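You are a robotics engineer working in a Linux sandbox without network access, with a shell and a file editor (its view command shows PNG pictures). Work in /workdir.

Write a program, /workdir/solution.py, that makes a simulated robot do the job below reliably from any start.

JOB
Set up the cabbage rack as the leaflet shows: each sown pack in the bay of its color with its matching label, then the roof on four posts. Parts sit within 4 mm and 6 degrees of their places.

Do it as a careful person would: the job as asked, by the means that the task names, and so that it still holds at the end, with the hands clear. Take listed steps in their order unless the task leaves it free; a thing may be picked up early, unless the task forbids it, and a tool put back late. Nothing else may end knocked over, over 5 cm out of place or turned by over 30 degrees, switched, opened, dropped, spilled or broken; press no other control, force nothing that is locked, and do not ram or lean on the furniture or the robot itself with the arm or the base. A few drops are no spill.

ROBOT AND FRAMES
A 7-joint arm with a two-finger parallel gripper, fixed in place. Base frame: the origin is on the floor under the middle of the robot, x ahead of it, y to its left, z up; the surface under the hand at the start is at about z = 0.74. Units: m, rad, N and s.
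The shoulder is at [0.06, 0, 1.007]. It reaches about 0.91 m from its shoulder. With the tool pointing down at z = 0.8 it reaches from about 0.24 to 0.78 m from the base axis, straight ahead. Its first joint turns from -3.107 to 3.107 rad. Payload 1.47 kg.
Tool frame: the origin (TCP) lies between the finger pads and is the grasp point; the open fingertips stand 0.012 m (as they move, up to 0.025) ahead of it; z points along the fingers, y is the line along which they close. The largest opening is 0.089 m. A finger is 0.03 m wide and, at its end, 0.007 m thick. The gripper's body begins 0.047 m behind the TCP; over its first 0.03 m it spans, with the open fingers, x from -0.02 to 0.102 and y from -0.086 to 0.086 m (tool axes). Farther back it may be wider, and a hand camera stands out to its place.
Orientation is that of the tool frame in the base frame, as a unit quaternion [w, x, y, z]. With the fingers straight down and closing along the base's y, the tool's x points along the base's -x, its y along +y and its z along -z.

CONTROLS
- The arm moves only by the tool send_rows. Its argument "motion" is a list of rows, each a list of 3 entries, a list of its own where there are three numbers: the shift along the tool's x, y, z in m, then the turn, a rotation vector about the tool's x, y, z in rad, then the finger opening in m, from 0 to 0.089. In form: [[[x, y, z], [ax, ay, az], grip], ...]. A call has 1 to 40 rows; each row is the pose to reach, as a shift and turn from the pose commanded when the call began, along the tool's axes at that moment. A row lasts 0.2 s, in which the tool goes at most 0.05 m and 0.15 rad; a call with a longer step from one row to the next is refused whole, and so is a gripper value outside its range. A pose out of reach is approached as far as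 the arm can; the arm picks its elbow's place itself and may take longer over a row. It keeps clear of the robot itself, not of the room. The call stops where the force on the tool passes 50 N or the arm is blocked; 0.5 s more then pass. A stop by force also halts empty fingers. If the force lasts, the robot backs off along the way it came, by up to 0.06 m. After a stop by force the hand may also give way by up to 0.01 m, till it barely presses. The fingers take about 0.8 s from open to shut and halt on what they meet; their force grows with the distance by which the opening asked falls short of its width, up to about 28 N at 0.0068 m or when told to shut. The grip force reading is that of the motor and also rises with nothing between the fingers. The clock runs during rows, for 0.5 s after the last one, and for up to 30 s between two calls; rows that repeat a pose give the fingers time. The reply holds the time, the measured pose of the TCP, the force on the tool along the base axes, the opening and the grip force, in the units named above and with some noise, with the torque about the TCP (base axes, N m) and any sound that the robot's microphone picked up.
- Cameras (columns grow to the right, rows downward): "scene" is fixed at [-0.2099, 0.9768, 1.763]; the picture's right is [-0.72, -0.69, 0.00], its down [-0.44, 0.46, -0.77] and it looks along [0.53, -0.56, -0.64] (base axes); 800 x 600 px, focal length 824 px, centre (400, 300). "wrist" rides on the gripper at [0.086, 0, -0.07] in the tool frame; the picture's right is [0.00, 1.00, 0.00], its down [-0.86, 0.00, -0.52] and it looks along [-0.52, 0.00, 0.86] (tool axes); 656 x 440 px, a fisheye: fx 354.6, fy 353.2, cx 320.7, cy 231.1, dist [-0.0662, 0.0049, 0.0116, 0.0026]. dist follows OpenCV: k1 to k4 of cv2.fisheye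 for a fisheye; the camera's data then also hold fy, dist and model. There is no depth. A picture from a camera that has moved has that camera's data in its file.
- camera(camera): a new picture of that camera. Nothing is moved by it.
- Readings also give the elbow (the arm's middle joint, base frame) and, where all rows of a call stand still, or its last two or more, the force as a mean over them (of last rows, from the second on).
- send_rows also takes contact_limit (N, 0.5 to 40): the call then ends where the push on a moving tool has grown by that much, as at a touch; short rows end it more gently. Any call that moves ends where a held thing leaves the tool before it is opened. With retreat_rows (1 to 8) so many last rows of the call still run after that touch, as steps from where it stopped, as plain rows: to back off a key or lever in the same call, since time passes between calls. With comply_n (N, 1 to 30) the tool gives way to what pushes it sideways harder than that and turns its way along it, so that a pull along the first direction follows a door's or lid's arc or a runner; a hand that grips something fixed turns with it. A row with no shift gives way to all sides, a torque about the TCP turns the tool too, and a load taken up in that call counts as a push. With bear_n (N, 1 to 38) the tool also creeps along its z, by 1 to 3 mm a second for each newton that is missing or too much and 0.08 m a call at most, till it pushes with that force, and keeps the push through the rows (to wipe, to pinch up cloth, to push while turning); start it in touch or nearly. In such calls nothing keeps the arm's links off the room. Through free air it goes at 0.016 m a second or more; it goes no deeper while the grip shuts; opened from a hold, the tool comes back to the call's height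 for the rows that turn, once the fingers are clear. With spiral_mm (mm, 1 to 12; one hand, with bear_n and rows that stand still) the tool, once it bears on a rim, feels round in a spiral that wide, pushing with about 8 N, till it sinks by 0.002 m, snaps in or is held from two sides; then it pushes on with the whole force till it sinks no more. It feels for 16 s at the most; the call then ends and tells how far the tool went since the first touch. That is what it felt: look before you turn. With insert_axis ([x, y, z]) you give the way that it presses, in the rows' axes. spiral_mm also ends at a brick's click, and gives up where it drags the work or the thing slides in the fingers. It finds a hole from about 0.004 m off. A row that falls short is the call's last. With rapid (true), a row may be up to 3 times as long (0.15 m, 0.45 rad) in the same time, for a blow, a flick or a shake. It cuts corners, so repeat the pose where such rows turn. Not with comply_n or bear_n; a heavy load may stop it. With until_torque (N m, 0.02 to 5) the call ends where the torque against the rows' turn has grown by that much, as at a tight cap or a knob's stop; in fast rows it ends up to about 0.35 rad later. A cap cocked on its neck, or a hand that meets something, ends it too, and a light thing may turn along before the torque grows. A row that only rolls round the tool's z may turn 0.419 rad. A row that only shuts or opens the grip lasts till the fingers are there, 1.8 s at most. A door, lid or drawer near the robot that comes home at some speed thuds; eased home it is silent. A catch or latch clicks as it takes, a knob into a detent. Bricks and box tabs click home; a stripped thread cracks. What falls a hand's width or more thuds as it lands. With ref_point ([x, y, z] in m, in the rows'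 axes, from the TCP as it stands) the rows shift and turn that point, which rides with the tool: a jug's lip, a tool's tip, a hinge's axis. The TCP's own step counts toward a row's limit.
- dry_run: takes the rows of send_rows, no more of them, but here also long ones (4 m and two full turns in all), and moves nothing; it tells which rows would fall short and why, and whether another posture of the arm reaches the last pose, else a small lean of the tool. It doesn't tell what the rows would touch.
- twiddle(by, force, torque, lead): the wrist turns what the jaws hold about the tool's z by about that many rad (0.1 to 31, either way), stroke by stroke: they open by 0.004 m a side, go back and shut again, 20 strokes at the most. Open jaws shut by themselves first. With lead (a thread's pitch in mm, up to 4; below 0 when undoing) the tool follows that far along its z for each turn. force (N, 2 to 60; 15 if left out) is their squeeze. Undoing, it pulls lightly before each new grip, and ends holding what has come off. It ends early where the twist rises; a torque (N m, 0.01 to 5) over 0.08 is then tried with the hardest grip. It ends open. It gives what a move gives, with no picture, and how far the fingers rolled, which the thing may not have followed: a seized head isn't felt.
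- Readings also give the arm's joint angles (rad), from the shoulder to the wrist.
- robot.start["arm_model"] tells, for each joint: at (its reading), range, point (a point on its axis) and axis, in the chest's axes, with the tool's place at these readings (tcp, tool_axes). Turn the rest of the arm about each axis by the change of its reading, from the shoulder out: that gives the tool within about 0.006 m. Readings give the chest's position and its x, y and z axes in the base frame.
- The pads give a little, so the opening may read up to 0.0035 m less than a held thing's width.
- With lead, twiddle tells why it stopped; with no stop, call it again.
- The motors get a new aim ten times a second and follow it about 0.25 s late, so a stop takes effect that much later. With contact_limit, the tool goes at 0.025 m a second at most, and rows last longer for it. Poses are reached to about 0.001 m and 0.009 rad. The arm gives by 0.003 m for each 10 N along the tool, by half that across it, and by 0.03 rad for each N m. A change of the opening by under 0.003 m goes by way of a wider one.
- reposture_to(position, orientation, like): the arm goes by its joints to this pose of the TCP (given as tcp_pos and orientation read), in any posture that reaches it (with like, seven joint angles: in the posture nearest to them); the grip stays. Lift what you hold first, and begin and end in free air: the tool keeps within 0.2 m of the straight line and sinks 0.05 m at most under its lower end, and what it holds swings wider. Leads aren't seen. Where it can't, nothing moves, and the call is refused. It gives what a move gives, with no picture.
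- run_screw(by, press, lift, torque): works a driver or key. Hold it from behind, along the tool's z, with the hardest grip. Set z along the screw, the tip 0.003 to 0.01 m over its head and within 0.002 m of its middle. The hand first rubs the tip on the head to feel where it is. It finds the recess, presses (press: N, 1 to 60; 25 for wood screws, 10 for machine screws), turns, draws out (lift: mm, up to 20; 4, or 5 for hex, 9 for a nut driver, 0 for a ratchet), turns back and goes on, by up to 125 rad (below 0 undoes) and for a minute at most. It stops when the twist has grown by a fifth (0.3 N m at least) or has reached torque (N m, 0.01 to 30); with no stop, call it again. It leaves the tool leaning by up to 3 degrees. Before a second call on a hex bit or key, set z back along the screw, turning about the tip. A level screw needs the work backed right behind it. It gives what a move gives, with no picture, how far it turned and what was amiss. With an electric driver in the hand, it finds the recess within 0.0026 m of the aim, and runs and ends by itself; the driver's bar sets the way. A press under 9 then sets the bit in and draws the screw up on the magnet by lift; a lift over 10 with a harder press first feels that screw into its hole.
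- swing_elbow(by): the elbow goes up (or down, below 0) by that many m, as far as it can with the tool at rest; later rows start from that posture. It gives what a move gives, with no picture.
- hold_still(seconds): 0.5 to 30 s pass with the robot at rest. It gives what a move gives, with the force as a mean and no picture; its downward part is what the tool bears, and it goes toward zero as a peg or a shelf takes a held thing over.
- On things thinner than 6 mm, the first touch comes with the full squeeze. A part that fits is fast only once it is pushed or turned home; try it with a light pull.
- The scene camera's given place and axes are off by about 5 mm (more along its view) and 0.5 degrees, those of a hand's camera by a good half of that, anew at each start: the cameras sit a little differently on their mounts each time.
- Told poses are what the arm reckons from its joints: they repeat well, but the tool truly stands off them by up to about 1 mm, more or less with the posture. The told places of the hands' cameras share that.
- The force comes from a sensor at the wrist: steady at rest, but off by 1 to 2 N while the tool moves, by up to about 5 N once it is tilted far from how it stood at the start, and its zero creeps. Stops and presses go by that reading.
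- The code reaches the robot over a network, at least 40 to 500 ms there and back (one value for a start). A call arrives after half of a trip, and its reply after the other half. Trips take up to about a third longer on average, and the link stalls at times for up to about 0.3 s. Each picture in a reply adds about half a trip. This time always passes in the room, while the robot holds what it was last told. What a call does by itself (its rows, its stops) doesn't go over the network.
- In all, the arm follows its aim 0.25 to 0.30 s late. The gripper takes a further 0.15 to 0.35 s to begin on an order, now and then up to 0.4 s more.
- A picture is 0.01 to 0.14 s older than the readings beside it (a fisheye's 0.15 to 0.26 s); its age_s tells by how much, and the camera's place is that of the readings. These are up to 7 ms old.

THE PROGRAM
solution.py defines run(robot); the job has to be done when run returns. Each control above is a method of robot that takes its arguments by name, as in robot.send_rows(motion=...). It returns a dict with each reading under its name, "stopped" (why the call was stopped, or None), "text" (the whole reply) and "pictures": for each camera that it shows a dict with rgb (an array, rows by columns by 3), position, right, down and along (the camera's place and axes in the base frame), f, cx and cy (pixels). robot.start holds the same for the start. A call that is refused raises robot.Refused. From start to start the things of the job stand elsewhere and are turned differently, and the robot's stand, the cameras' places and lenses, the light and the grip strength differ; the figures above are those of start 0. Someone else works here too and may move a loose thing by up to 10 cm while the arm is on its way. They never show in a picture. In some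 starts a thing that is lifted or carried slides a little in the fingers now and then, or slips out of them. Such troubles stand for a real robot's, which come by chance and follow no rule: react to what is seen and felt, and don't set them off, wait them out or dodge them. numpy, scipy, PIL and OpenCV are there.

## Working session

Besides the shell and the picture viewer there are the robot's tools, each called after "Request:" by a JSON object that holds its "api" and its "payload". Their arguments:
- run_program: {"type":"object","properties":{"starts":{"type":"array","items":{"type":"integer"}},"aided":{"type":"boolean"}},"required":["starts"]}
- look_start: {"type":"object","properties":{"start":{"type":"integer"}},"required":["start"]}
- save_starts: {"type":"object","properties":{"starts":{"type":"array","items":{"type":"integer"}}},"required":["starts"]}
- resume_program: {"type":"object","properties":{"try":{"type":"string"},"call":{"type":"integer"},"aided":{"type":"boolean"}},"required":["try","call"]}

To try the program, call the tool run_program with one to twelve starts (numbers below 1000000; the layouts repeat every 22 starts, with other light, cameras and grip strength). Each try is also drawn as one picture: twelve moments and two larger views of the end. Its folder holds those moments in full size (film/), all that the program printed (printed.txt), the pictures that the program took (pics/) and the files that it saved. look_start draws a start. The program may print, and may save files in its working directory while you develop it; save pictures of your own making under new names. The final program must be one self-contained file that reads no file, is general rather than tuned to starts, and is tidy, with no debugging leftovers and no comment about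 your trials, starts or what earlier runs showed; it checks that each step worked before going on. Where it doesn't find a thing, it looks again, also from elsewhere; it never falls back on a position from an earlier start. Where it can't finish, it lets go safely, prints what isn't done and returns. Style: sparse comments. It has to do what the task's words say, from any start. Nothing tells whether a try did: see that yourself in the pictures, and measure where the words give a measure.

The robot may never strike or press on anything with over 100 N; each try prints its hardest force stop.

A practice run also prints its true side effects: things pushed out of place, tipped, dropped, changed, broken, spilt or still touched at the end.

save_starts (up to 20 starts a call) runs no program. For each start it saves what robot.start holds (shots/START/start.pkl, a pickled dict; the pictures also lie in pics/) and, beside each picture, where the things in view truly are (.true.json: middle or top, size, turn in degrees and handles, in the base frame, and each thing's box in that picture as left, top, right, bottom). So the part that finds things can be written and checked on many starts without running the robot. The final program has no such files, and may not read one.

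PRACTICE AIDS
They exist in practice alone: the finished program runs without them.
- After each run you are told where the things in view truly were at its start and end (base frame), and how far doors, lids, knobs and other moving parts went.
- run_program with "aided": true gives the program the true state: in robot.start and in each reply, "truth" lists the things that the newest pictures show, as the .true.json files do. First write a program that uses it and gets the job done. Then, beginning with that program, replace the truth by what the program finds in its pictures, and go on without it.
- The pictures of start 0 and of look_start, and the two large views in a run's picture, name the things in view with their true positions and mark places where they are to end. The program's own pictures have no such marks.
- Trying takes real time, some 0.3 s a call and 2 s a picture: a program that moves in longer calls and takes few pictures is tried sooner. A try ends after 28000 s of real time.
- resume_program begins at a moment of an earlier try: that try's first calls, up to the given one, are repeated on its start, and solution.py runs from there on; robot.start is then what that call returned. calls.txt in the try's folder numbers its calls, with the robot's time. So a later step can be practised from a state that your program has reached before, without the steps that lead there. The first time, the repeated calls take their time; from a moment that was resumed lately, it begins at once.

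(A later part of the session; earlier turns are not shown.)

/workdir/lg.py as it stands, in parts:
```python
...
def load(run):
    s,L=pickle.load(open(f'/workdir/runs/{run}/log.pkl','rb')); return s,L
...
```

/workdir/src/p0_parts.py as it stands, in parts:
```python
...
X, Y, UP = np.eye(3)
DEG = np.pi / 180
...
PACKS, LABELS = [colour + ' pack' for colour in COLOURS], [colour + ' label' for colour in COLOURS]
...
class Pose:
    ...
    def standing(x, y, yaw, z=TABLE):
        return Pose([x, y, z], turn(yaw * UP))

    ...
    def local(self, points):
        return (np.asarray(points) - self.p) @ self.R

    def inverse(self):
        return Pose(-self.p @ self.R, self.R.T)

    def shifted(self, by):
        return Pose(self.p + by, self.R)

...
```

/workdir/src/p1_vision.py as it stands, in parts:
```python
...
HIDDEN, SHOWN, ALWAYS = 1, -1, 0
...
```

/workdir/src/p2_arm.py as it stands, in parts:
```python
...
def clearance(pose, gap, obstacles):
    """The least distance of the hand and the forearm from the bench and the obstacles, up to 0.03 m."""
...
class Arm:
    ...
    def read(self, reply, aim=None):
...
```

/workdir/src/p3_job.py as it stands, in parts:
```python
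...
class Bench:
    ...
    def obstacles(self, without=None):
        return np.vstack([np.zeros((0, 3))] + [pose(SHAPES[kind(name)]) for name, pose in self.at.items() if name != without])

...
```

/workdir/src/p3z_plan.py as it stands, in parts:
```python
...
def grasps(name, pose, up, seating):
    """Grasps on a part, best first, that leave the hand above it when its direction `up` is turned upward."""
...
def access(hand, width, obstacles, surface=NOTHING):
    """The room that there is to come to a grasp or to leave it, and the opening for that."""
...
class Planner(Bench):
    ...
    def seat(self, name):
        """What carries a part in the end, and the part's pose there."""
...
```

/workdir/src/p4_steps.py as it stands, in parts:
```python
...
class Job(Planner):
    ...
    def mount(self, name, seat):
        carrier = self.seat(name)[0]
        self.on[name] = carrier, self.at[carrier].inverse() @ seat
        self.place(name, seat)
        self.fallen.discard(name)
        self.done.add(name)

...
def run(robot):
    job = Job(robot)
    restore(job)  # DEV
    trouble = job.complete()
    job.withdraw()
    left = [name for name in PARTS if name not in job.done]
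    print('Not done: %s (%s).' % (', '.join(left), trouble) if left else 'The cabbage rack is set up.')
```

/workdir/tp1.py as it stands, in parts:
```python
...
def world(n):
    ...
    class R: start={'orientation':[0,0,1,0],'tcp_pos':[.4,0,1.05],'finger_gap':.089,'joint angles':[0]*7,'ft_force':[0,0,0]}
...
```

```bash
cd /workdir && sed -n '60,140p' runs/016_start1/calls.txt | awk '{printf "%s:%s:%s  ", $1,$2,substr($4,1,4)}'; echo; echo; tail -30 runs/016_start9/calls.txt | awk '{printf "%s:%s:%s  ", $1,$2,substr($4,1,4)}'; echo; cut -c1-230 runs/016_start17/notes.txt | sed -n '1,200p' | grep -v "   measure" | head -130
```

```text
60:121.6:send  61:123.8:send  62:123.9:came  63:125.8:send  64:127.6:send  65:131.6:send  66:131.6:came  67:133.0:send  68:134.2:send  69:135.4:send  70:137.8:send  71:139.2:send  72:141.5:send  73:142.9:send  74:145.0:send  75:145.0:came  76:146.9:send  77:154.9:send  78:155.0:came  79:156.3:send  80:158.5:send  81:158.5:came  82:160.4:send  83:162.2:send  84:170.8:send  85:170.9:came  86:172.5:send  87:173.8:send  88:176.3:send  89:177.6:send  90:180.0:send  91:181.6:send  92:183.2:send  93:184.3:hold  94:185.7:send  95:185.7:came  96:208.7:send  97:212.3:send  98:212.3:came  99:213.7:send  100:216.7:send  101:216.7:came  102:218.8:send  103:220.7:send  104:220.7:came  105:253.3:send  106:253.4:came  107:254.7:send  108:256.1:send  109:258.1:send  110:259.9:send  111:262.1:send  112:262.2:came  113:267.3:send  114:269.6:repo  115:300.8:send  116:303.7:send  117:303.7:came  118:305.0:send  119:307.2:send  120:307.3:came  121:309.2:send  122:311.0:send  123:311.1:came  124:342.3:send  125:342.4:came  126:343.7:send  127:344.9:send  128:347.0:send  129:348.9:send  130:350.9:send  131:350.9:came  132:382.1:send  133:383.3:send  134:383.4:came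  135:384.7:send  136:386.9:send  137:386.9:came  138:388.8:send  139:390.6:send  140:390.8:came  

669:2101.7:send  670:2103.5:send  671:2105.7:send  672:2105.9:came  673:2109.0:send  674:2110.4:send  675:2110.6:came  676:2112.2:send  677:2114.6:send  678:2114.8:came  679:2116.9:send  680:2118.9:send  681:2119.2:came  682:2150.6:send  683:2150.9:came  684:2152.4:send  685:2153.8:send  686:2156.2:send  687:2157.9:send  688:2160.1:send  689:2160.3:came  690:2163.1:send  691:2164.4:send  692:2164.7:came  693:2166.2:send  694:2168.6:send  695:2168.8:came  696:2171.5:send  697:2173.5:send  698:2173.7:came  
0 0s STEP get_to_know
3 9s survey 14.4 0.42 rac 1.88 roo 1.85 pos 1.74 lab 1.75 gre 1.71 red 1.81 yel 0.34 blu 1.81 pur 1.81
5 14s survey 52.4 0.42 rac 1.88 roo 1.85 pos 1.74 lab 1.75 gre 1.73 red 1.81 yel 0.75 blu 1.81 pur 1.84
7 21s survey -19.6 0.42 rac 1.88 roo 1.85 pos 1.78 lab 1.75 gre 1.73 red 1.81 yel 0.75 blu 1.81 pur 1.84
9 30s survey 48.9 0.66 rac 1.88 roo 1.85 pos 1.78 lab 1.75 gre 1.79 red 1.82 yel 1.79 blu 1.81 pur 1.84
19 55s calibrated [2.42 1.13 -1.3 -0.312 3.51 -5.93] 0.887 T[-1.0 -0.2 0.0 y0.1 t0]
19 55s    colours (0, 1, 2, 3, 4) [1 1 1 1 1]
19 55s STEP pick ['red pack', 'purple pack', 'blue pack', 'green pack', 'yellow pack']
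19 55s    plan red pack 0 0.004 [-0 -0 56.8] [2.39 0 -0] 0.042 False
26 68s    gripped red pack 0.0417 [-0.1 0.4 0] [0.081 0.155 0.2]
27 71s STEP carry
29 74s    held red pack 1 0.957 [0.0465 0.321 0.227] [0.117 0.0163 -0.11] T[-1.1 0.2 0.2 y0.1 t0]
34 85s    lowered [0.428 0.352 0.327] [-0.3 0.2 0.3] 0.0417
37 89s    seated red pack 0.862 [-0.173 -0.0152 -0.0468] 0.0427 True T[-1.1 -0.2 -0.0 y0.2 t0]
37 89s STEP pick ['purple pack', 'blue pack', 'green pack', 'yellow pack']
37 89s    plan purple pack 0 0.004 [0 0 56.8] [-46.8 0 0] 0.042 False
44 101s    gripped purple pack 0.0417 [-0.3 0.1 -0.2] [0.301 0.333 0.9]
45 103s STEP carry
47 109s    held purple pack 0.928 0.936 [4.34 -0.015 -0.0416] [-0.0766 -4.02 -0.0677] T[-0.3 0.1 -0.0 y0.3 t5]
53 121s    lowered [0.522 0.296 0.495] [-0.2 0.2 0.3] 0.0413
56 125s    seated purple pack 0.892 [0.157 -0.553 0.321] 0.181 True T[-0.7 0.7 0.3 y0.4 t0]
56 125s STEP pick ['blue pack', 'green pack', 'yellow pack']
56 125s    plan blue pack 0 0.004 [-0 -24.8 61.3] [-19.7 24 0] 0.042 False
63 138s    gripped blue pack 0.0417 [0 0 0] [1.02 -0.324 -0.55]
64 140s STEP carry
66 144s    held blue pack 0.753 0.976 [-0.192 0.168 -0.0705] [-0.51 -0.0307 0.27] T[-0.5 -0.0 -0.8 y0.2 t0]
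71 154s    lowered [0.474 0.256 0.418] [0.2 0.2 0.1] 0.0417
74 158s    seated blue pack 0.86 [-0.121 -0.228 1.21] 0.354 True T[-0.9 0.3 1.2 y0.2 t0]
74 158s STEP pick ['green pack', 'yellow pack']
74 158s    plan green pack 0 0.004 [0 -24.8 61.3] [1.66 24 -0] 0.042 False
80 169s    searched green pack 0.638 [-0.803 0.243 -0]
81 171s SETBACK the green pack is not where it was
84 174s STEP pick ['green pack', 'yellow pack']
84 174s    plan green pack 0 0.004 [0 -5.54 61.5] [1.56 28 -0] 0.042 False
90 185s    gripped green pack 0.0417 [-0.3 -0.4 0.1] [0.128 0.0424 0.574]
91 187s STEP carry
93 191s    held green pack 0.935 1 [-0.348 -0.102 -0.129] [-0.155 0.274 0.157] T[-0.6 0.2 0.2 y0.4 t0]
98 201s    lowered [0.911 0.145 -0.0296] [-0.3 0.1 0.6] 0.0417
101 205s    seated green pack 0.883 [0.975 0.554 0.89] 0.512 True T[-0.2 -0.0 0.9 y0.4 t0]
101 205s STEP pick ['yellow pack']
101 205s    plan yellow pack 1 0.004 [0.221 -27.1 54.7] [-14.8 36.2 10.4] 0.0475 False
108 219s    gripped yellow pack 0.0417 [0.2 0.2 2.1] [0.602 0.0539 0.678]
109 221s STEP carry
110 221s    held yellow pack 0.972 0.889 [6.01 -0.182 0.986] [-0.694 -6.05 -0.177] T[-0.5 0.2 -0.4 y0.1 t2]!tilt4
110 221s    free place 1 0.03 True 0 [0.471 0.49 0.74]
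112 225s    held yellow pack 0.959 0.874 [0.0091 0.31 -0.241] [0.152 -0.605 0.035] T[-0.6 0.5 0.5 y0.0 t1]
115 231s    lowered [0.512 0.456 0.165] [-0.2 0.2 -0.1] 0.0417
118 235s STEP pick ['yellow pack']
118 235s    plan yellow pack 0 0.004 [0 0 56.8] [52.1 0 0] 0.042 False
125 247s    gripped yellow pack 0.0413 [0.1 0.2 0.4] [-0.0661 -0.134 0.7]
126 249s STEP carry
128 254s    held yellow pack 0.968 0.861 [-0.194 0.23 0.237] [0.106 0.248 0.0964] T[-0.1 0.4 0.8 y0.1 t1]
134 266s    lowered [0.484 -0.178 0.237] [0 0.2 0.6] 0.0413
137 270s    seated yellow pack 0.874 [1.1 0.785 0.871] 0.327 True T[-0.4 0.1 0.9 y0.1 t0]
137 270s STEP prepare label
139 275s    colours (3, 0, 4, 1, 2) [0.186 0.189 0.167 0.216 0.29]
139 275s STEP pick ['red label', 'blue label', 'purple label', 'green label', 'yellow label']
139 275s    plan red label 0 0.004 [0 -0 75] [-90.5 0 -0] 0.002 False
145 289s    gripped red label 0.002 [0.4 0.1 0.4] [-0.0426 0.513 0.3]
146 292s STEP carry
148 296s    held label 0.123 4.63 [-1.22 -11.6 16.3] T[-0.1 1.5 0.4 y0.1 t0]
152 306s    shown 0.943 [0.148 0.0539 0.0237 -2.51 0.206 1.16] 0.383 [0.509 -0.683 37.7] [-0.026 39.8 -0.0321] T[0.9 -0.7 0.3 y0.4 t0] T[23.8 -22.4 26.3 y0.5 t0]!tilt40
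152 306s STEP carry
152 306s    free place 2 0.03 True 0 [0.575 0.432 0.747]
155 313s    STOP None [0.576 0.433 0.815] [0.574 0.432 0.805] [-0.6 -2.7 19.5] 0.002 [0.276 1 0.726 1.18 -0.654 1.17 0.304]
155 313s SETBACK the arm was stopped on its way
157 316s    STOP None [0.573 0.432 0.84] [0.576 0.433 0.855] [-0.1 0.2 0.2] 0.002 [0.278 0.969 0.737 1.16 -0.623 1.23 0.281]
158 316s STEP carry
158 316s    free place 2 0.03 True 0 [0.575 0.432 0.747]
161 320s    STOP None [0.574 0.433 0.813] [0.574 0.432 0.805] [-1.7 -1.8 15.6] 0.002 [0.265 1.01 0.745 1.18 -0.667 1.18 0.311]
161 320s SETBACK the arm was stopped on its way
163 323s    STOP None [0.574 0.431 0.842] [0.574 0.433 0.853] [0.1 0.5 0.2] 0.002 [0.267 0.972 0.754 1.16 -0.637 1.24 0.293]
164 323s STEP carry
164 323s    free place 2 0.03 True 0 [0.575 0.432 0.747]
167 327s    STOP None [0.574 0.433 0.811] [0.574 0.432 0.805] [-0.1 0.1 7.6] 0.002 [0.271 1.01 0.731 1.18 -0.656 1.17 0.298]
167 327s SETBACK the arm was stopped on its way
170 330s STEP carry
170 330s    free place 2 0.03 True 0 [0.575 0.432 0.747]
173 334s    STOP None [0.574 0.433 0.811] [0.574 0.432 0.805] [-1.2 -0.5 8.1] 0.002 [0.283 1 0.714 1.18 -0.635 1.17 0.297]
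173 334s SETBACK the arm was stopped on its way
175 337s    STOP None [0.574 0.432 0.844] [0.574 0.433 0.851] [-0.1 0.1 0.2] 0.002 [0.267 0.976 0.761 1.15 -0.639 1.25 0.293]
176 337s STEP carry
176 337s    free place 2 0.03 True 0 [0.575 0.432 0.747]
180 342s    lowered [0.227 1.29 25.2] [-0.2 0.2 1.1] 0.002
183 346s    confirm red label -0.367 [-0.398 5.42 0] T[-20.0 -19.2 -4.5 y-2.6 t7]!tilt40
183 346s STEP find_again red label
186 351s    hunt red label 0.685 [0.543 0.468 0.741] [-0 1 0] T[-0.2 0.7 0.0 y-0.2 t90]
192 360s    hunted red label 0.735 [0.543 0.467 0.741] [-0 1 0] T[-0.4 0.2 0.0 y-0.1 t90]
192 360s STEP pick ['red label', 'blue label', 'purple label', 'green label', 'yellow label']
192 360s    plan red label 0 0.004 [-0 33.7 86.9] [-49.1 32 0] 0.022 True
195 369s    confirm red label 0.807 [-0.208 -0.179 0] T[-0.6 0.1 0.0 y-0.1 t90]
199 378s    gripped red label 0.0218 [0.9 1.5 2.7] [0.153 0.626 -5.38]
200 380s STEP carry
201 384s    SOUND ['thud']
201 384s    STOP stopped in row 10: the held thing left the tool; the commanded pose is now the measured one [0.463 0.421 0.921] [0.543 0.263 0.921] [1.4 -0.5 0.7] 0.0183 [1.44 0.539 -0.562 1.6 -0.264 1.15 1.81]
201 384s SETBACK the arm was stopped on its way
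202 385s LOST red label [0.525 0.364 0.889]
204 386s STEP find_again red label
207 394s    hunt red label 0.668 [0.551 0.444 0.741] [-0 1 0] T[-0.5 0.2 0.0 y0.9 t90]
213 403s    hunted red label 0.732 [0.551 0.444 0.741] [0 1 -0] T[-0.6 0.4 0.0 y0.2 t90]
213 403s STEP pick ['red label', 'blue label', 'purple label', 'green label', 'yellow label']
213 403s    plan red label 0 0.004 [0 33.4 88.4] [-49.8 40 -0] 0.022 True
216 413s    confirm red label 0.818 [-0.128 -0.49 0] T[-0.8 -0.2 0.0 y0.3 t90]
220 422s    gripped red label 0.0218 [0.5 1 2.7] [-0.0767 0.725 -5.34]
221 424s STEP carry
224 438s    held label 0.000911 4.97 [4.98 -0.293 0.0436] T[-0.3 -0.6 1.0 y0.0 t1]
228 443s    shown 0.95 [0.0504 0.242 0.0274 -2.39 0.255 0.716] 0.563 [-0.745 -0.121 0.457] [0.0704 1.55 -0.0535] T[-0.2 0.2 0.5 y0.7 t21] T[0.4 -1.3 0.4 y0.7 t21]!tilt23
228 443s STEP carry
230 448s    held label 0.028 9.13 [9.67 0.552 0.127] T[0.7 -0.9 1.0 y0.3 t2]!tilt0
234 452s    shown 0.945 [0.0519 0.177 0.041 -2.46 0.262 0.783] 0.558 [0.31 0.058 -0.293] [-0.0714 0.227 0.189] T[0.1 -1.3 -0.0 y0.3 t21]!tilt23 T[0.2 -1.2 -0.3 y0.1 t21]!tilt23
234 452s STEP carry
236 457s    held label 0.0399 13.4 [13.8 0.0807 0.708] T[0.7 -0.9 -0.2 y-0.9 t2]!tilt0
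240 462s    shown 0.941 [0.0607 0.182 0.0319 -2.44 0.236 0.79] 0.608 [0.0834 2.08 0.403] [-0.0683 1.48 0.0836] T[0.6 -0.7 0.3 y-0.6 t21]!tilt23 T[0.1 -0.3 0.9 y-0.6 t21]!tilt25
240 462s STEP carry
242 466s    held label 0.186 14.6 [13.8 0.459 1.41] T[0.4 -0.6 0.9 y-1.8 t4]!tilt0
242 466s    seated red pack 0.955 [0.256 -0.433 0.969] 0.134 True T[-1.0 -0.0 1.0 y-0.5 t0]
246 474s SETBACK the red label has left the fingers
247 476s LOST red label [0.707 0.218 0.808]
249 477s STEP find_again red label
251 487s    reposture [0.319 0.105 0.023 1.46 0.002 1.58 0.003]
254 492s    hunt red label 0.392 [0.651 0.24 0.789] [-0.382 0.876 0.294] T[-5.5 4.6 -20.0 y-5.8 t90]!tilt73
260 502s    hunted red label 0.052 [0.636 0.21 0.756] [-0.157 -0.932 0.327] T[-21.0 -24.6 -52.5 y11.9 t90]!tilt71
262 508s    hunt red label 0.477 [0.66 0.244 0.796] [0.0132 -0.999 0.0501] T[2.8 9.4 -12.9 y1.0 t90]!tilt87
268 519s    hunted red label 0.0584 [0.637 0.24 0.758] [0.438 -0.852 0.286] T[-20.1 5.2 -50.8 y14.3 t90]!tilt73
270 526s    hunt red label 0.436 [0.604 0.196 0.769] [-0.05 0.991 -0.125] T[-52.7 -39.4 -39.6 y-66.9 t90]!tilt97
276 537s    hunted red label 0.0949 [0.621 0.208 0.76] [-0.0095 0.913 -0.408] T[-36.5 -27.0 -48.8 y-30.5 t90]!tilt114
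278 544s    hunt red label 0.861 [0.607 0.184 0.813] [-0.47 -0.609 0.639] T[-50.5 -51.2 3.6 y87.2 t90]!tilt50
284 556s    hunted red label 0.139 [0.63 0.237 0.772] [-0.599 0.786 -0.154] T[-26.5 1.9 -37.4 y51.1 t90]!tilt99
286 562s    hunt red label 0.447 [0.661 0.239 0.791] [0.245 -0.96 0.137] T[4.1 4.3 -17.7 y0.7 t90]!tilt82
292 572s    hunted red label 0.103 [0.659 0.245 0.776] [0.13 -0.901 0.414] T[2.1 10.1 -32.8 y-1.9 t90]!tilt66
```

```bash
cd /workdir
dmesg 2>/dev/null | grep -i -E "oom|killed" | tail; ps aux --sort=-rss | head -8 | cut -c1-200; for s in 0 12 15; do ls runs/016_start$s/pics | grep png | tail -6 | tr '\n' ' '; echo; done; cat mont.py
```

```text
USER       PID %CPU %MEM    VSZ   RSS TTY      STAT START   TIME COMMAND
root         1  0.2  0.3  65448 13340 ?        S<Ll Dec23   1:46 /process_api --firecracker-init --addr 0.0.0.0:2024 --max-ws-buffer-size 32768 --block-local-connections --log-vsock-port 5002 --contro
agent      443  0.0  0.1   6124  5172 ?        Ss   Dec23   0:00 bash /dev/fd/3
agent     4028  0.0  0.1   7112  4228 ?        R    02:43   0:00 ps aux --sort=-rss
agent     4021  0.0  0.0   6124  3348 ?        S    02:43   0:00 bash /dev/fd/3
agent     4030  0.0  0.0   7696  3324 ?        S    02:43   0:00 cut -c1-200
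agent     4029  0.0  0.0   7696  3240 ?        S    02:43   0:00 head -8
102_wrist.png 107_wrist.png 118_wrist.png 121_wrist.png 125_wrist.png 128_wrist.png 
085_wrist.png 090_wrist.png 099_wrist.png 103_wrist.png 106_wrist.png 110_wrist.png 
096_wrist.png 101_wrist.png 112_wrist.png 116_wrist.png 119_wrist.png 122_wrist.png 
import sys,cv2,numpy as np
def mont(files,cols,out,scale=1.0):
    ims=[cv2.imread(f) if isinstance(f,str) else f for f in files]
    if scale!=1: ims=[cv2.resize(i,None,fx=scale,fy=scale,interpolation=cv2.INTER_AREA if scale<1 else cv2.INTER_CUBIC) for i in ims]
    h=max(i.shape[0] for i in ims);w=max(i.shape[1] for i in ims)
    rows=(len(ims)+cols-1)//cols
    M=np.zeros((rows*h,cols*w,3),np.uint8)
    for k,i in enumerate(ims): M[k//cols*h:k//cols*h+i.shape[0],k%cols*w:k%cols*w+i.shape[1]]=i
    cv2.imwrite(out,M)
if __name__=='__main__':
    mont(sys.argv[4:],int(sys.argv[2]),sys.argv[1],float(sys.argv[3]))
```

View /workdir/runs/016_start1/film.png

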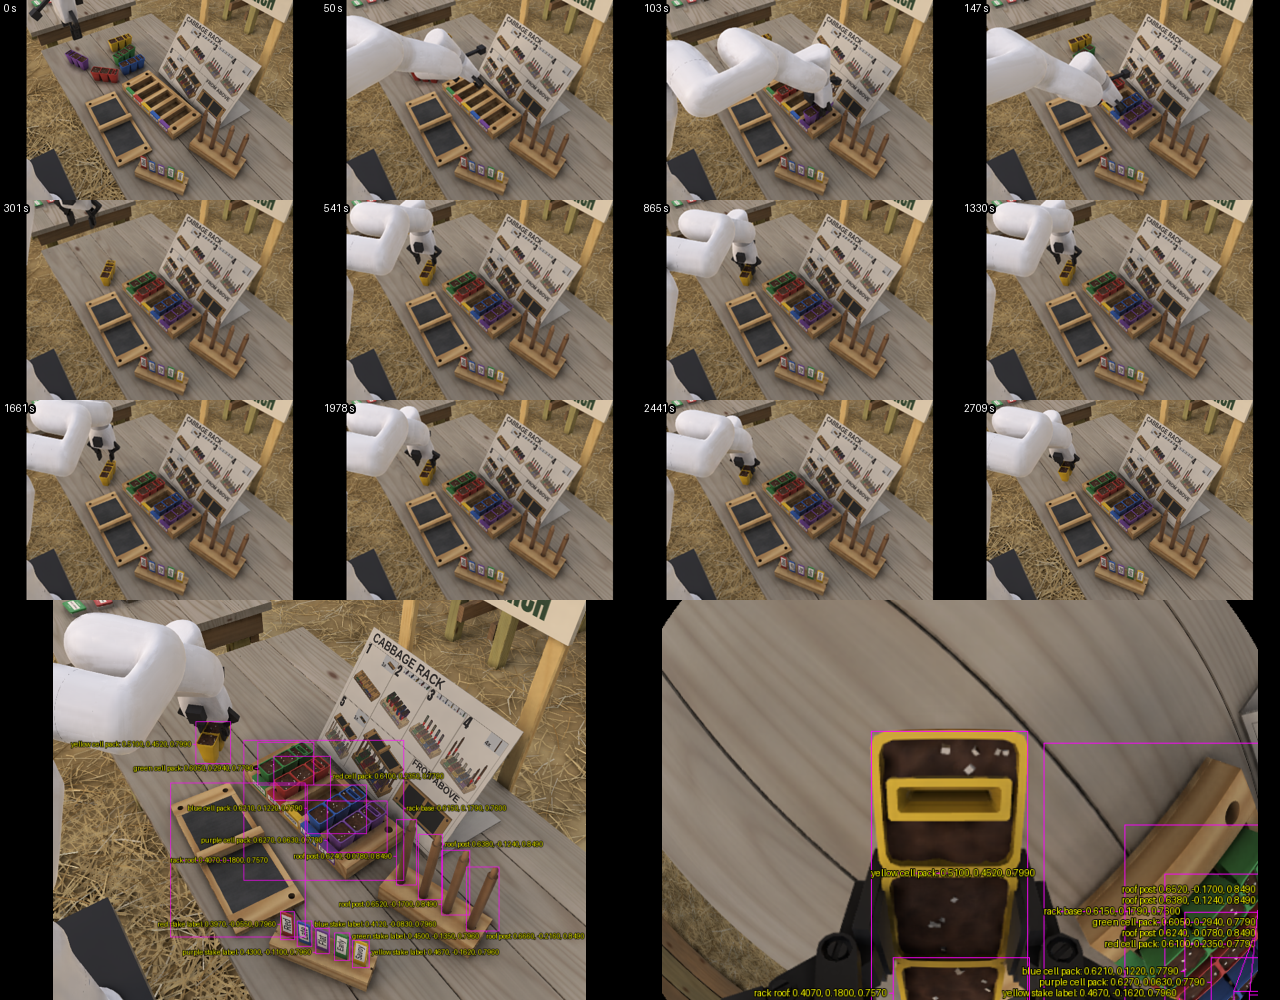

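```bash
cd /workdir && r=runs/016_start; python3 mont.py tmp/a.png 3 0.55 ${r}0/pics/{121,125,128}_wrist.png ${r}12/pics/{103,106,110}_wrist.png ${r}15/pics/{116,119,122}_wrist.png; ls ${r}0/pics | grep png | tr '\n' ' '
```

```text
000_scene.png 000_wrist.png 004_wrist.png 007_wrist.png 010_wrist.png 013_wrist.png 015_wrist.png 018_wrist.png 021_wrist.png 024_wrist.png 028_wrist.png 031_wrist.png 037_wrist.png 047_wrist.png 051_wrist.png 054_wrist.png 060_wrist.png 071_wrist.png 075_wrist.png 078_wrist.png 084_wrist.png 095_wrist.png 099_wrist.png 102_wrist.png 107_wrist.png 118_wrist.png 121_wrist.png 125_wrist.png 128_wrist.png 
```

View /workdir/tmp/a.png

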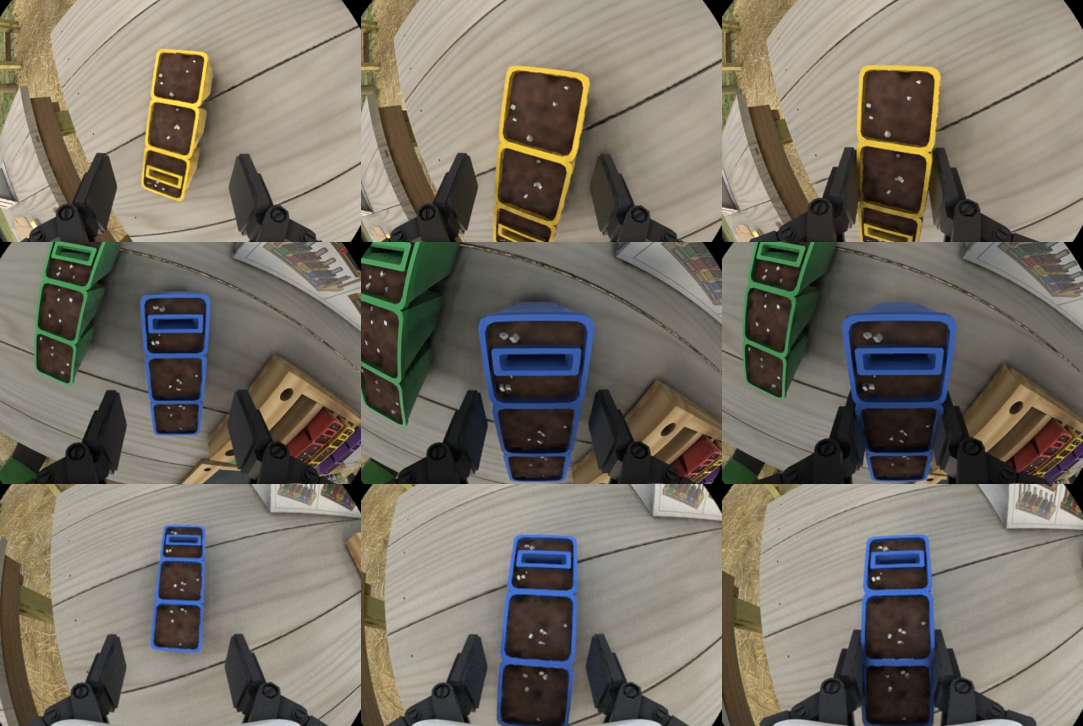

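```bash
cd /workdir && cat > tp3.py <<'E'
import sys
sys.argv=['x']
exec(open('tp1.py').read().split("if __name__")[0])
j=world(1)
for p in PACKS:
    if p!='yellow pack': j.mount(p,j.seat(p)[1])
name='yellow pack'; j.at[name]=Pose.standing(.5,.45,-45*DEG)
ob=j.obstacles(name); seat=j.seat(name)[1]
for g in itertools.islice(grasps(name,j.at[name],UP,True),1):
    hand=seat@(g.hand.inverse()@j.at[name]).inverse()
    print(seat.local(hand.p), access(hand,.042,ob), [round(clearance(hand,w,ob)*1000,1) for w in (.042,.0475,.053)])
    for dx in (.5,1,1.5): print(dx, access(hand.shifted(seat.R[:,0]*dx/1000),.042,ob))
t=time.time()
for i in range(20): clearance(hand,.042,ob)
print((time.time()-t)/20, len(ob))
E
python3 tp3.py; grep -c . runs/016_start17/states.txt; grep -E "   measure rack" runs/016_start17/notes.txt | head -8 | cut -c1-200
```

```text
[0.     0.     0.0568] (np.float64(0.0017500004768371547), 0.0475) [np.float64(3.0), np.float64(1.8), np.float64(-1.0)]
0.5 (np.float64(0.0012499994635581935), 0.0475)
1 (np.float64(0.0007499984502792323), 0.0475)
1.5 (np.float64(0.00025000116229056957), 0.0475)
0.005491733551025391 15265
45
11 36s    measure rack 0 0.878 0.993 [-0.781 0.4 -0] 0.0678 T[-0.2 4.0 -0.0 y-0.2 t0]
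29 74s    measure rack 0 0.896 0.919 [-0.029 -0.162 -0.0002] 0.000546 T[-1.0 -0.4 -0.0 y0.1 t0]
47 109s    measure rack 0 0.867 0.949 [-0.287 0.14 0.0003] 0.0381 T[-1.3 -0.2 0.0 y0.1 t0]
66 144s    measure rack 0 0.943 0.92 [0.63 0.338 -0] -0.044 T[-0.7 0.1 0.0 y0.1 t0]
93 191s    measure rack 0 0.869 0.888 [0.25 -0.113 0.0002] 0.0908 T[-0.4 0.0 0.0 y0.2 t0]
128 254s    measure rack 0 0.676 0.801 [-0.709 -0.759 -0.001] -0.0585 T[-1.1 -0.7 -0.0 y0.1 t0]
242 466s    measure rack 0 0.803 0.848 [0.826 0.0065 0.0009] 0.203 T[-0.3 -0.7 0.0 y0.3 t0]
276 537s    measure rack 0 0.815 0.935 [-0.115 0.721 0.0004] -0.0304 T[-0.4 -0.0 0.0 y0.3 t0]
```

```bash
cd /workdir && cat lg.py | head -40; cat th1.py | head -40; python3 - <<'E'
import lg,cv2
from mont import mont
s,L=lg.load('016_start17')
for i in list(range(146,153))+list(range(222,229))+[241,242,243,244,245,246]:
    print(i+1,L[i][0],L[i][1].get('camera',''),end='; ')
E
```

```text
import pickle,cv2,numpy as np,sys
from mont import mont
def load(run):
    s,L=pickle.load(open(f'/workdir/runs/{run}/log.pkl','rb')); return s,L
def pic(L,n,cam='wrist'):
    p=L[n-1][2]['pictures'][cam]; return {**p,'rgb':cv2.imdecode(p['rgb'],1)}
def truth(L,n):
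    T={}
    for c in L[:n]:
        t=c[2].get('truth')
        if t:
            t=t if isinstance(t,list) else t['things']
            for name in {x['name'] for x in t}: T[name]=[x for x in t if x['name']==name]
    return T
if __name__=='__main__':
    s,L=load(sys.argv[1]); n0=int(sys.argv[2]) if sys.argv[2][0]=='+' else 0
    ns=[int(a)-n0 for a in sys.argv[2+(n0>0):] if a[0]!='x']; sc=[float(a[1:]) for a in sys.argv[2:] if a[0]=='x']
    fs=[]
    for i,n in enumerate(ns):
        p=L[n-1][2]['pictures']; k=list(p)[0]; cv2.imwrite(f'/workdir/tmp/_{i}.png',pic(L,n,k)['rgb'][...,::-1]); fs.append(f'/workdir/tmp/_{i}.png')
    import subprocess; subprocess.run(['python3','/workdir/mont.py','/workdir/tmp/a.png',str(2 if len(fs)<5 and not sc else 3),str(sc[0] if sc else 1.0 if len(fs)<5 else .66),*fs])
import sys,time; sys.path.insert(0,'/workdir')
exec(''.join(open('/workdir/src/'+f).read() for f in ('p0_parts.py','p1_vision.py','p1z_skin.py','p2_arm.py')))
import lg
def hand_of(r):
    q=r['orientation']; return Pose(r['tcp_pos'],Rotation.from_quat([*q[1:],q[0]]).as_matrix())
def state(run,n):
    S=[(int(l.split(' ',1)[0]),l.split(' ',1)[1]) for l in open(f'/workdir/runs/{run}/states.txt').read().split('\n')]
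    return eval([t for k,t in S if k<=n][-1])[0]
def view(L,n,st,cam='wrist'):
    r=next(c[2] for c in L[:n][::-1] if 'tcp_pos' in c[2]); return View(lg.pic(L,n,cam),st['grey'],st['fix'] if cam=='wrist' else np.zeros(6),hand_of(r),r['finger_gap'])
def show(views,name,pose,out='tmp/a.png',k=2,half=130):
    ims=[]
    for v in views:
        im=np.clip(v.image*150,0,255).astype(np.uint8)[...,::-1].copy(); im[v.clear<.5]//=2
        c=v.project(pose(centre_of(name))); M=np.array([[k,0,half*k-c[0]*k],[0,k,half*k-c[1]*k]])
        im=cv2.warpAffine(im,M,(2*half*k,2*half*k))
        for f in facets_of(kind(name)):
            if (v.camera.p-pose(f[0]))@pose.R@np.cross(f[2]-f[0],f[3]-f[1])>0:
                pts=np.vstack([np.linspace(f[i-1],f[i],6) for i in range(4)]); uv=v.project(pose(pts))@M[:,:2].T+M[:,2]
                cv2.polylines(im,[np.round(uv).astype(np.int32)],True,(255,0,255),1)
        ims.append(im)
    cv2.imwrite(out,np.hstack(ims))
if __name__=='__main__':
    s,L=lg.load('014_start9'); st=state('013_start9',133)
    print([(i+1,list(c[2]['pictures'])) for i,c in enumerate(L[:10]) if c[2]['pictures']])
    V=[view(L,n,st) for n in (2,4,6)]
    things=[(p(SHAPES['pack' if n in COLOURS else n]),0 if n=='green' else .4) for n,p in st['at'].items()]
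    t=time.time()
    for v in V: v.expect(things)
    print('expect',time.time()-t)
    for vs,w in ((V[:1],.25),(V,.1),(V,.1)):
        t=time.time(); pose,l=find_anyhow('green label',vs,np.array([.55,0,0]),w)
        print(pose(centre_of('green label')),pose.R[:,2].round(3),pose.R[:,1].round(3),l,time.time()-t)
    print(lg.truth(L,6)['green stake label'][0])
    show(V,'green label',pose)
147 send_rows ; 148 camera wrist; 149 camera scene; 150 send_rows ; 151 camera scene; 152 camera wrist; 153 send_rows ; 223 send_rows ; 224 camera wrist; 225 camera scene; 226 send_rows ; 227 camera scene; 228 camera wrist; 229 send_rows ; 242 camera wrist; 243 send_rows ; 244 send_rows ; 245 send_rows ; 246 send_rows ; 247 hold_still ; 
```

```bash
cd /workdir && python3 lg.py 016_start17 148 151 224 227
```

```text
(no output)
```

View /workdir/tmp/a.png

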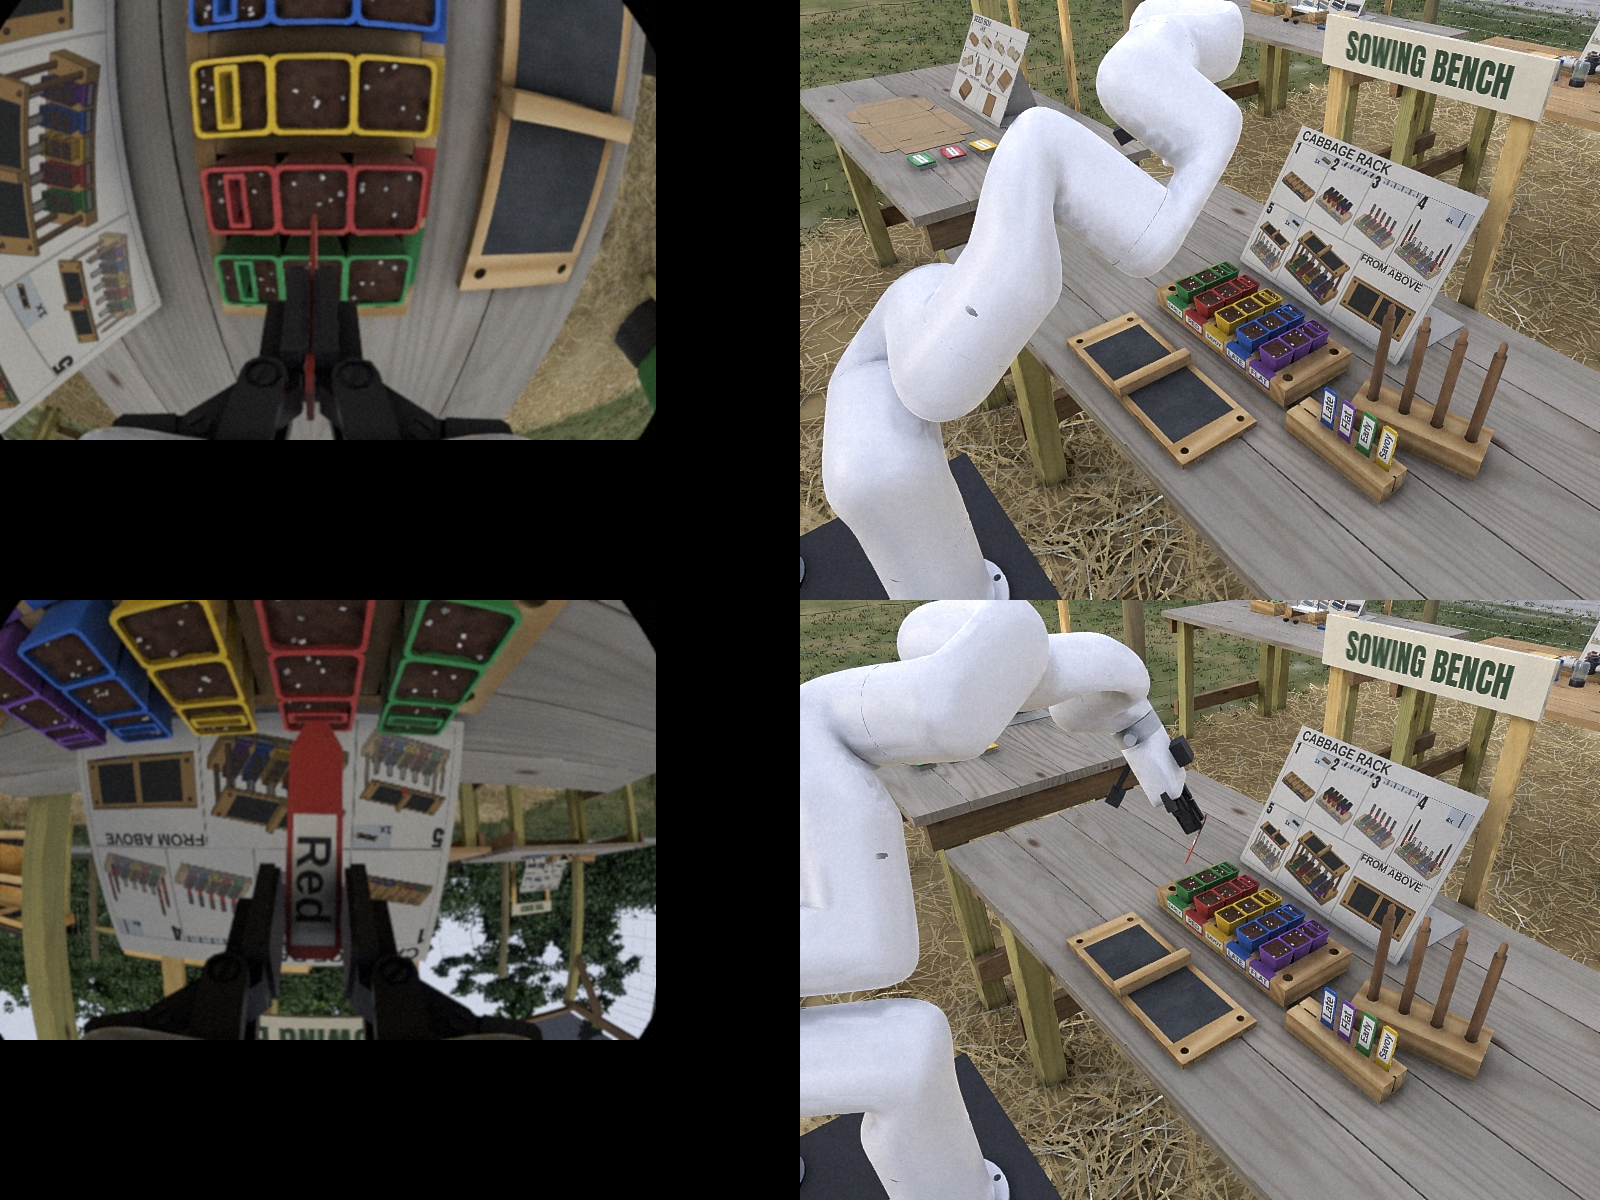

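```bash
cd /workdir && grep -E "^(25|43|62|80|89|107|124) " runs/016_start17/notes.txt | cut -c1-200; python3 - <<'E'
import lg
s,L=lg.load('016_start17')
for n in (150,226): r=L[n-1][2]; print(r['elbow'], r['tcp_pos'], r['joint angles'])
print(s['pictures']['scene']['position'])
import json,glob
for n in range(0,20):
    j=json.load(open(f'shots/{n}/pics/000_scene.json')); print(n,[round(x,2) for x in j['position']],round(j['f']),end='; ')
print(); print(s['arm_model'])
E
```

```text
25 66s    measure red pack 1 0.759 0.988 [-0.201 0.084 0.0001] -0.272 T[-1.3 0.0 0.0 y-0.5 t0]
43 99s    measure purple pack 0 0.885 0.959 [-0.314 -0.0516 0] -0.103 T[-1.1 0.5 0.0 y0.2 t0]
62 136s    measure blue pack 0 0.862 0.975 [-0.527 0.282 0.0001] 0.0581 T[-1.0 0.6 0.0 y0.2 t0]
80 169s    measure green pack 0 0.436 0.89 [-0.803 0.246 -0.0001] 0.0246 T[-1.0 0.1 -0.0 y-0.5 t0]
80 169s    searched green pack 0.638 [-0.803 0.243 -0]
89 181s    measure green pack 0 0.892 1 [-0.221 0.152 0] -0.000541 T[-0.3 -0.0 0.0 y-0.4 t0]
107 216s    measure yellow pack 0 0.962 0.923 [-0.52 0.122 0.0003] 0.0436 T[-0.0 0.4 0.0 y0.4 t0]
124 244s    measure yellow pack 0 0.759 0.958 [0.0057 -0.346 0.0002] 0.143 T[-1.1 -0.3 0.0 y0.1 t0]
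[0.2778, -0.0088, 1.2091] [0.6043, 0.2599, 1.0146] [-0.262, 0.74, 1.162, 1.257, -0.661, 1.545, -1.564]
[0.1659, 0.125, 1.255] [0.6082, 0.2558, 0.963] [1.028, 0.424, -0.52, 1.651, -0.332, 1.019, -1.649]
[ 0.0415 -0.4705  1.4373]
0 [-0.21, 0.98, 1.76] 824; 1 [0.2, -0.43, 1.58] 774; 2 [0.25, 0.35, 1.85] 488; 3 [0.17, -0.83, 1.73] 824; 4 [0.14, 0.78, 1.59] 530; 5 [-0.4, 0.76, 1.72] 824; 6 [0.18, 0.98, 1.82] 749; 7 [-0.38, 1.03, 1.55] 824; 8 [0.29, -0.52, 1.67] 701; 9 [0.1, 0.75, 1.65] 497; 10 [0.33, -0.67, 1.68] 824; 11 [0.3, -0.51, 1.69] 729; 12 [0.1, 0.7, 1.69] 506; 13 [0.33, -0.63, 1.58] 674; 14 [0.21, 0.72, 1.67] 527; 15 [0.41, -0.24, 1.71] 772; 16 [-0.32, 1.08, 1.68] 824; 17 [0.04, -0.47, 1.44] 623; 18 [0.2, -0.39, 1.59] 751; 19 [0.13, 0.67, 1.64] 506; 
{'at': [1.02433, -0.07173, 0.0082, 1.84028, 0.00052, 1.3727, -2.10888], 'range': [[-3.05433, 3.05433], [-2.02458, 2.05949], [-3.05433, 3.05433], [-0.05236, 3.15905], [-3.05433, 3.05433], [-1.65806, 3.10669], [-3.05433, 3.05433]], 'point': [[0.06, 0.0, 0.0], [0.06, 0.0, 0.0], [0.0491, -0.0179, 0.2922], [0.0759, 0.027, 0.296], [0.2559, 0.3284, 0.3047], [0.2559, 0.3284, 0.3047], [0.2949, 0.3937, 0.2077]], 'axis': [[0.0, 0.0, 1.0], [-0.8543, 0.5197, 0.0], [-0.0372, -0.0612, 0.9974], [-0.8586, 0.5127, -0.0006], [0.5028, 0.8418, -0.1965], [-0.8585, 0.5128, 0.0], [0.0002, 0.0003, -1.0]], 'slides': [False, False, False, False, False, False, False], 'tcp': [0.2949, 0.3938, 0.0579], 'tool_axes': [[-1.0, 0.0002, -0.0002], [0.0002, 1.0, 0.0003], [0.0002, 0.0003, -1.0]]}
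```

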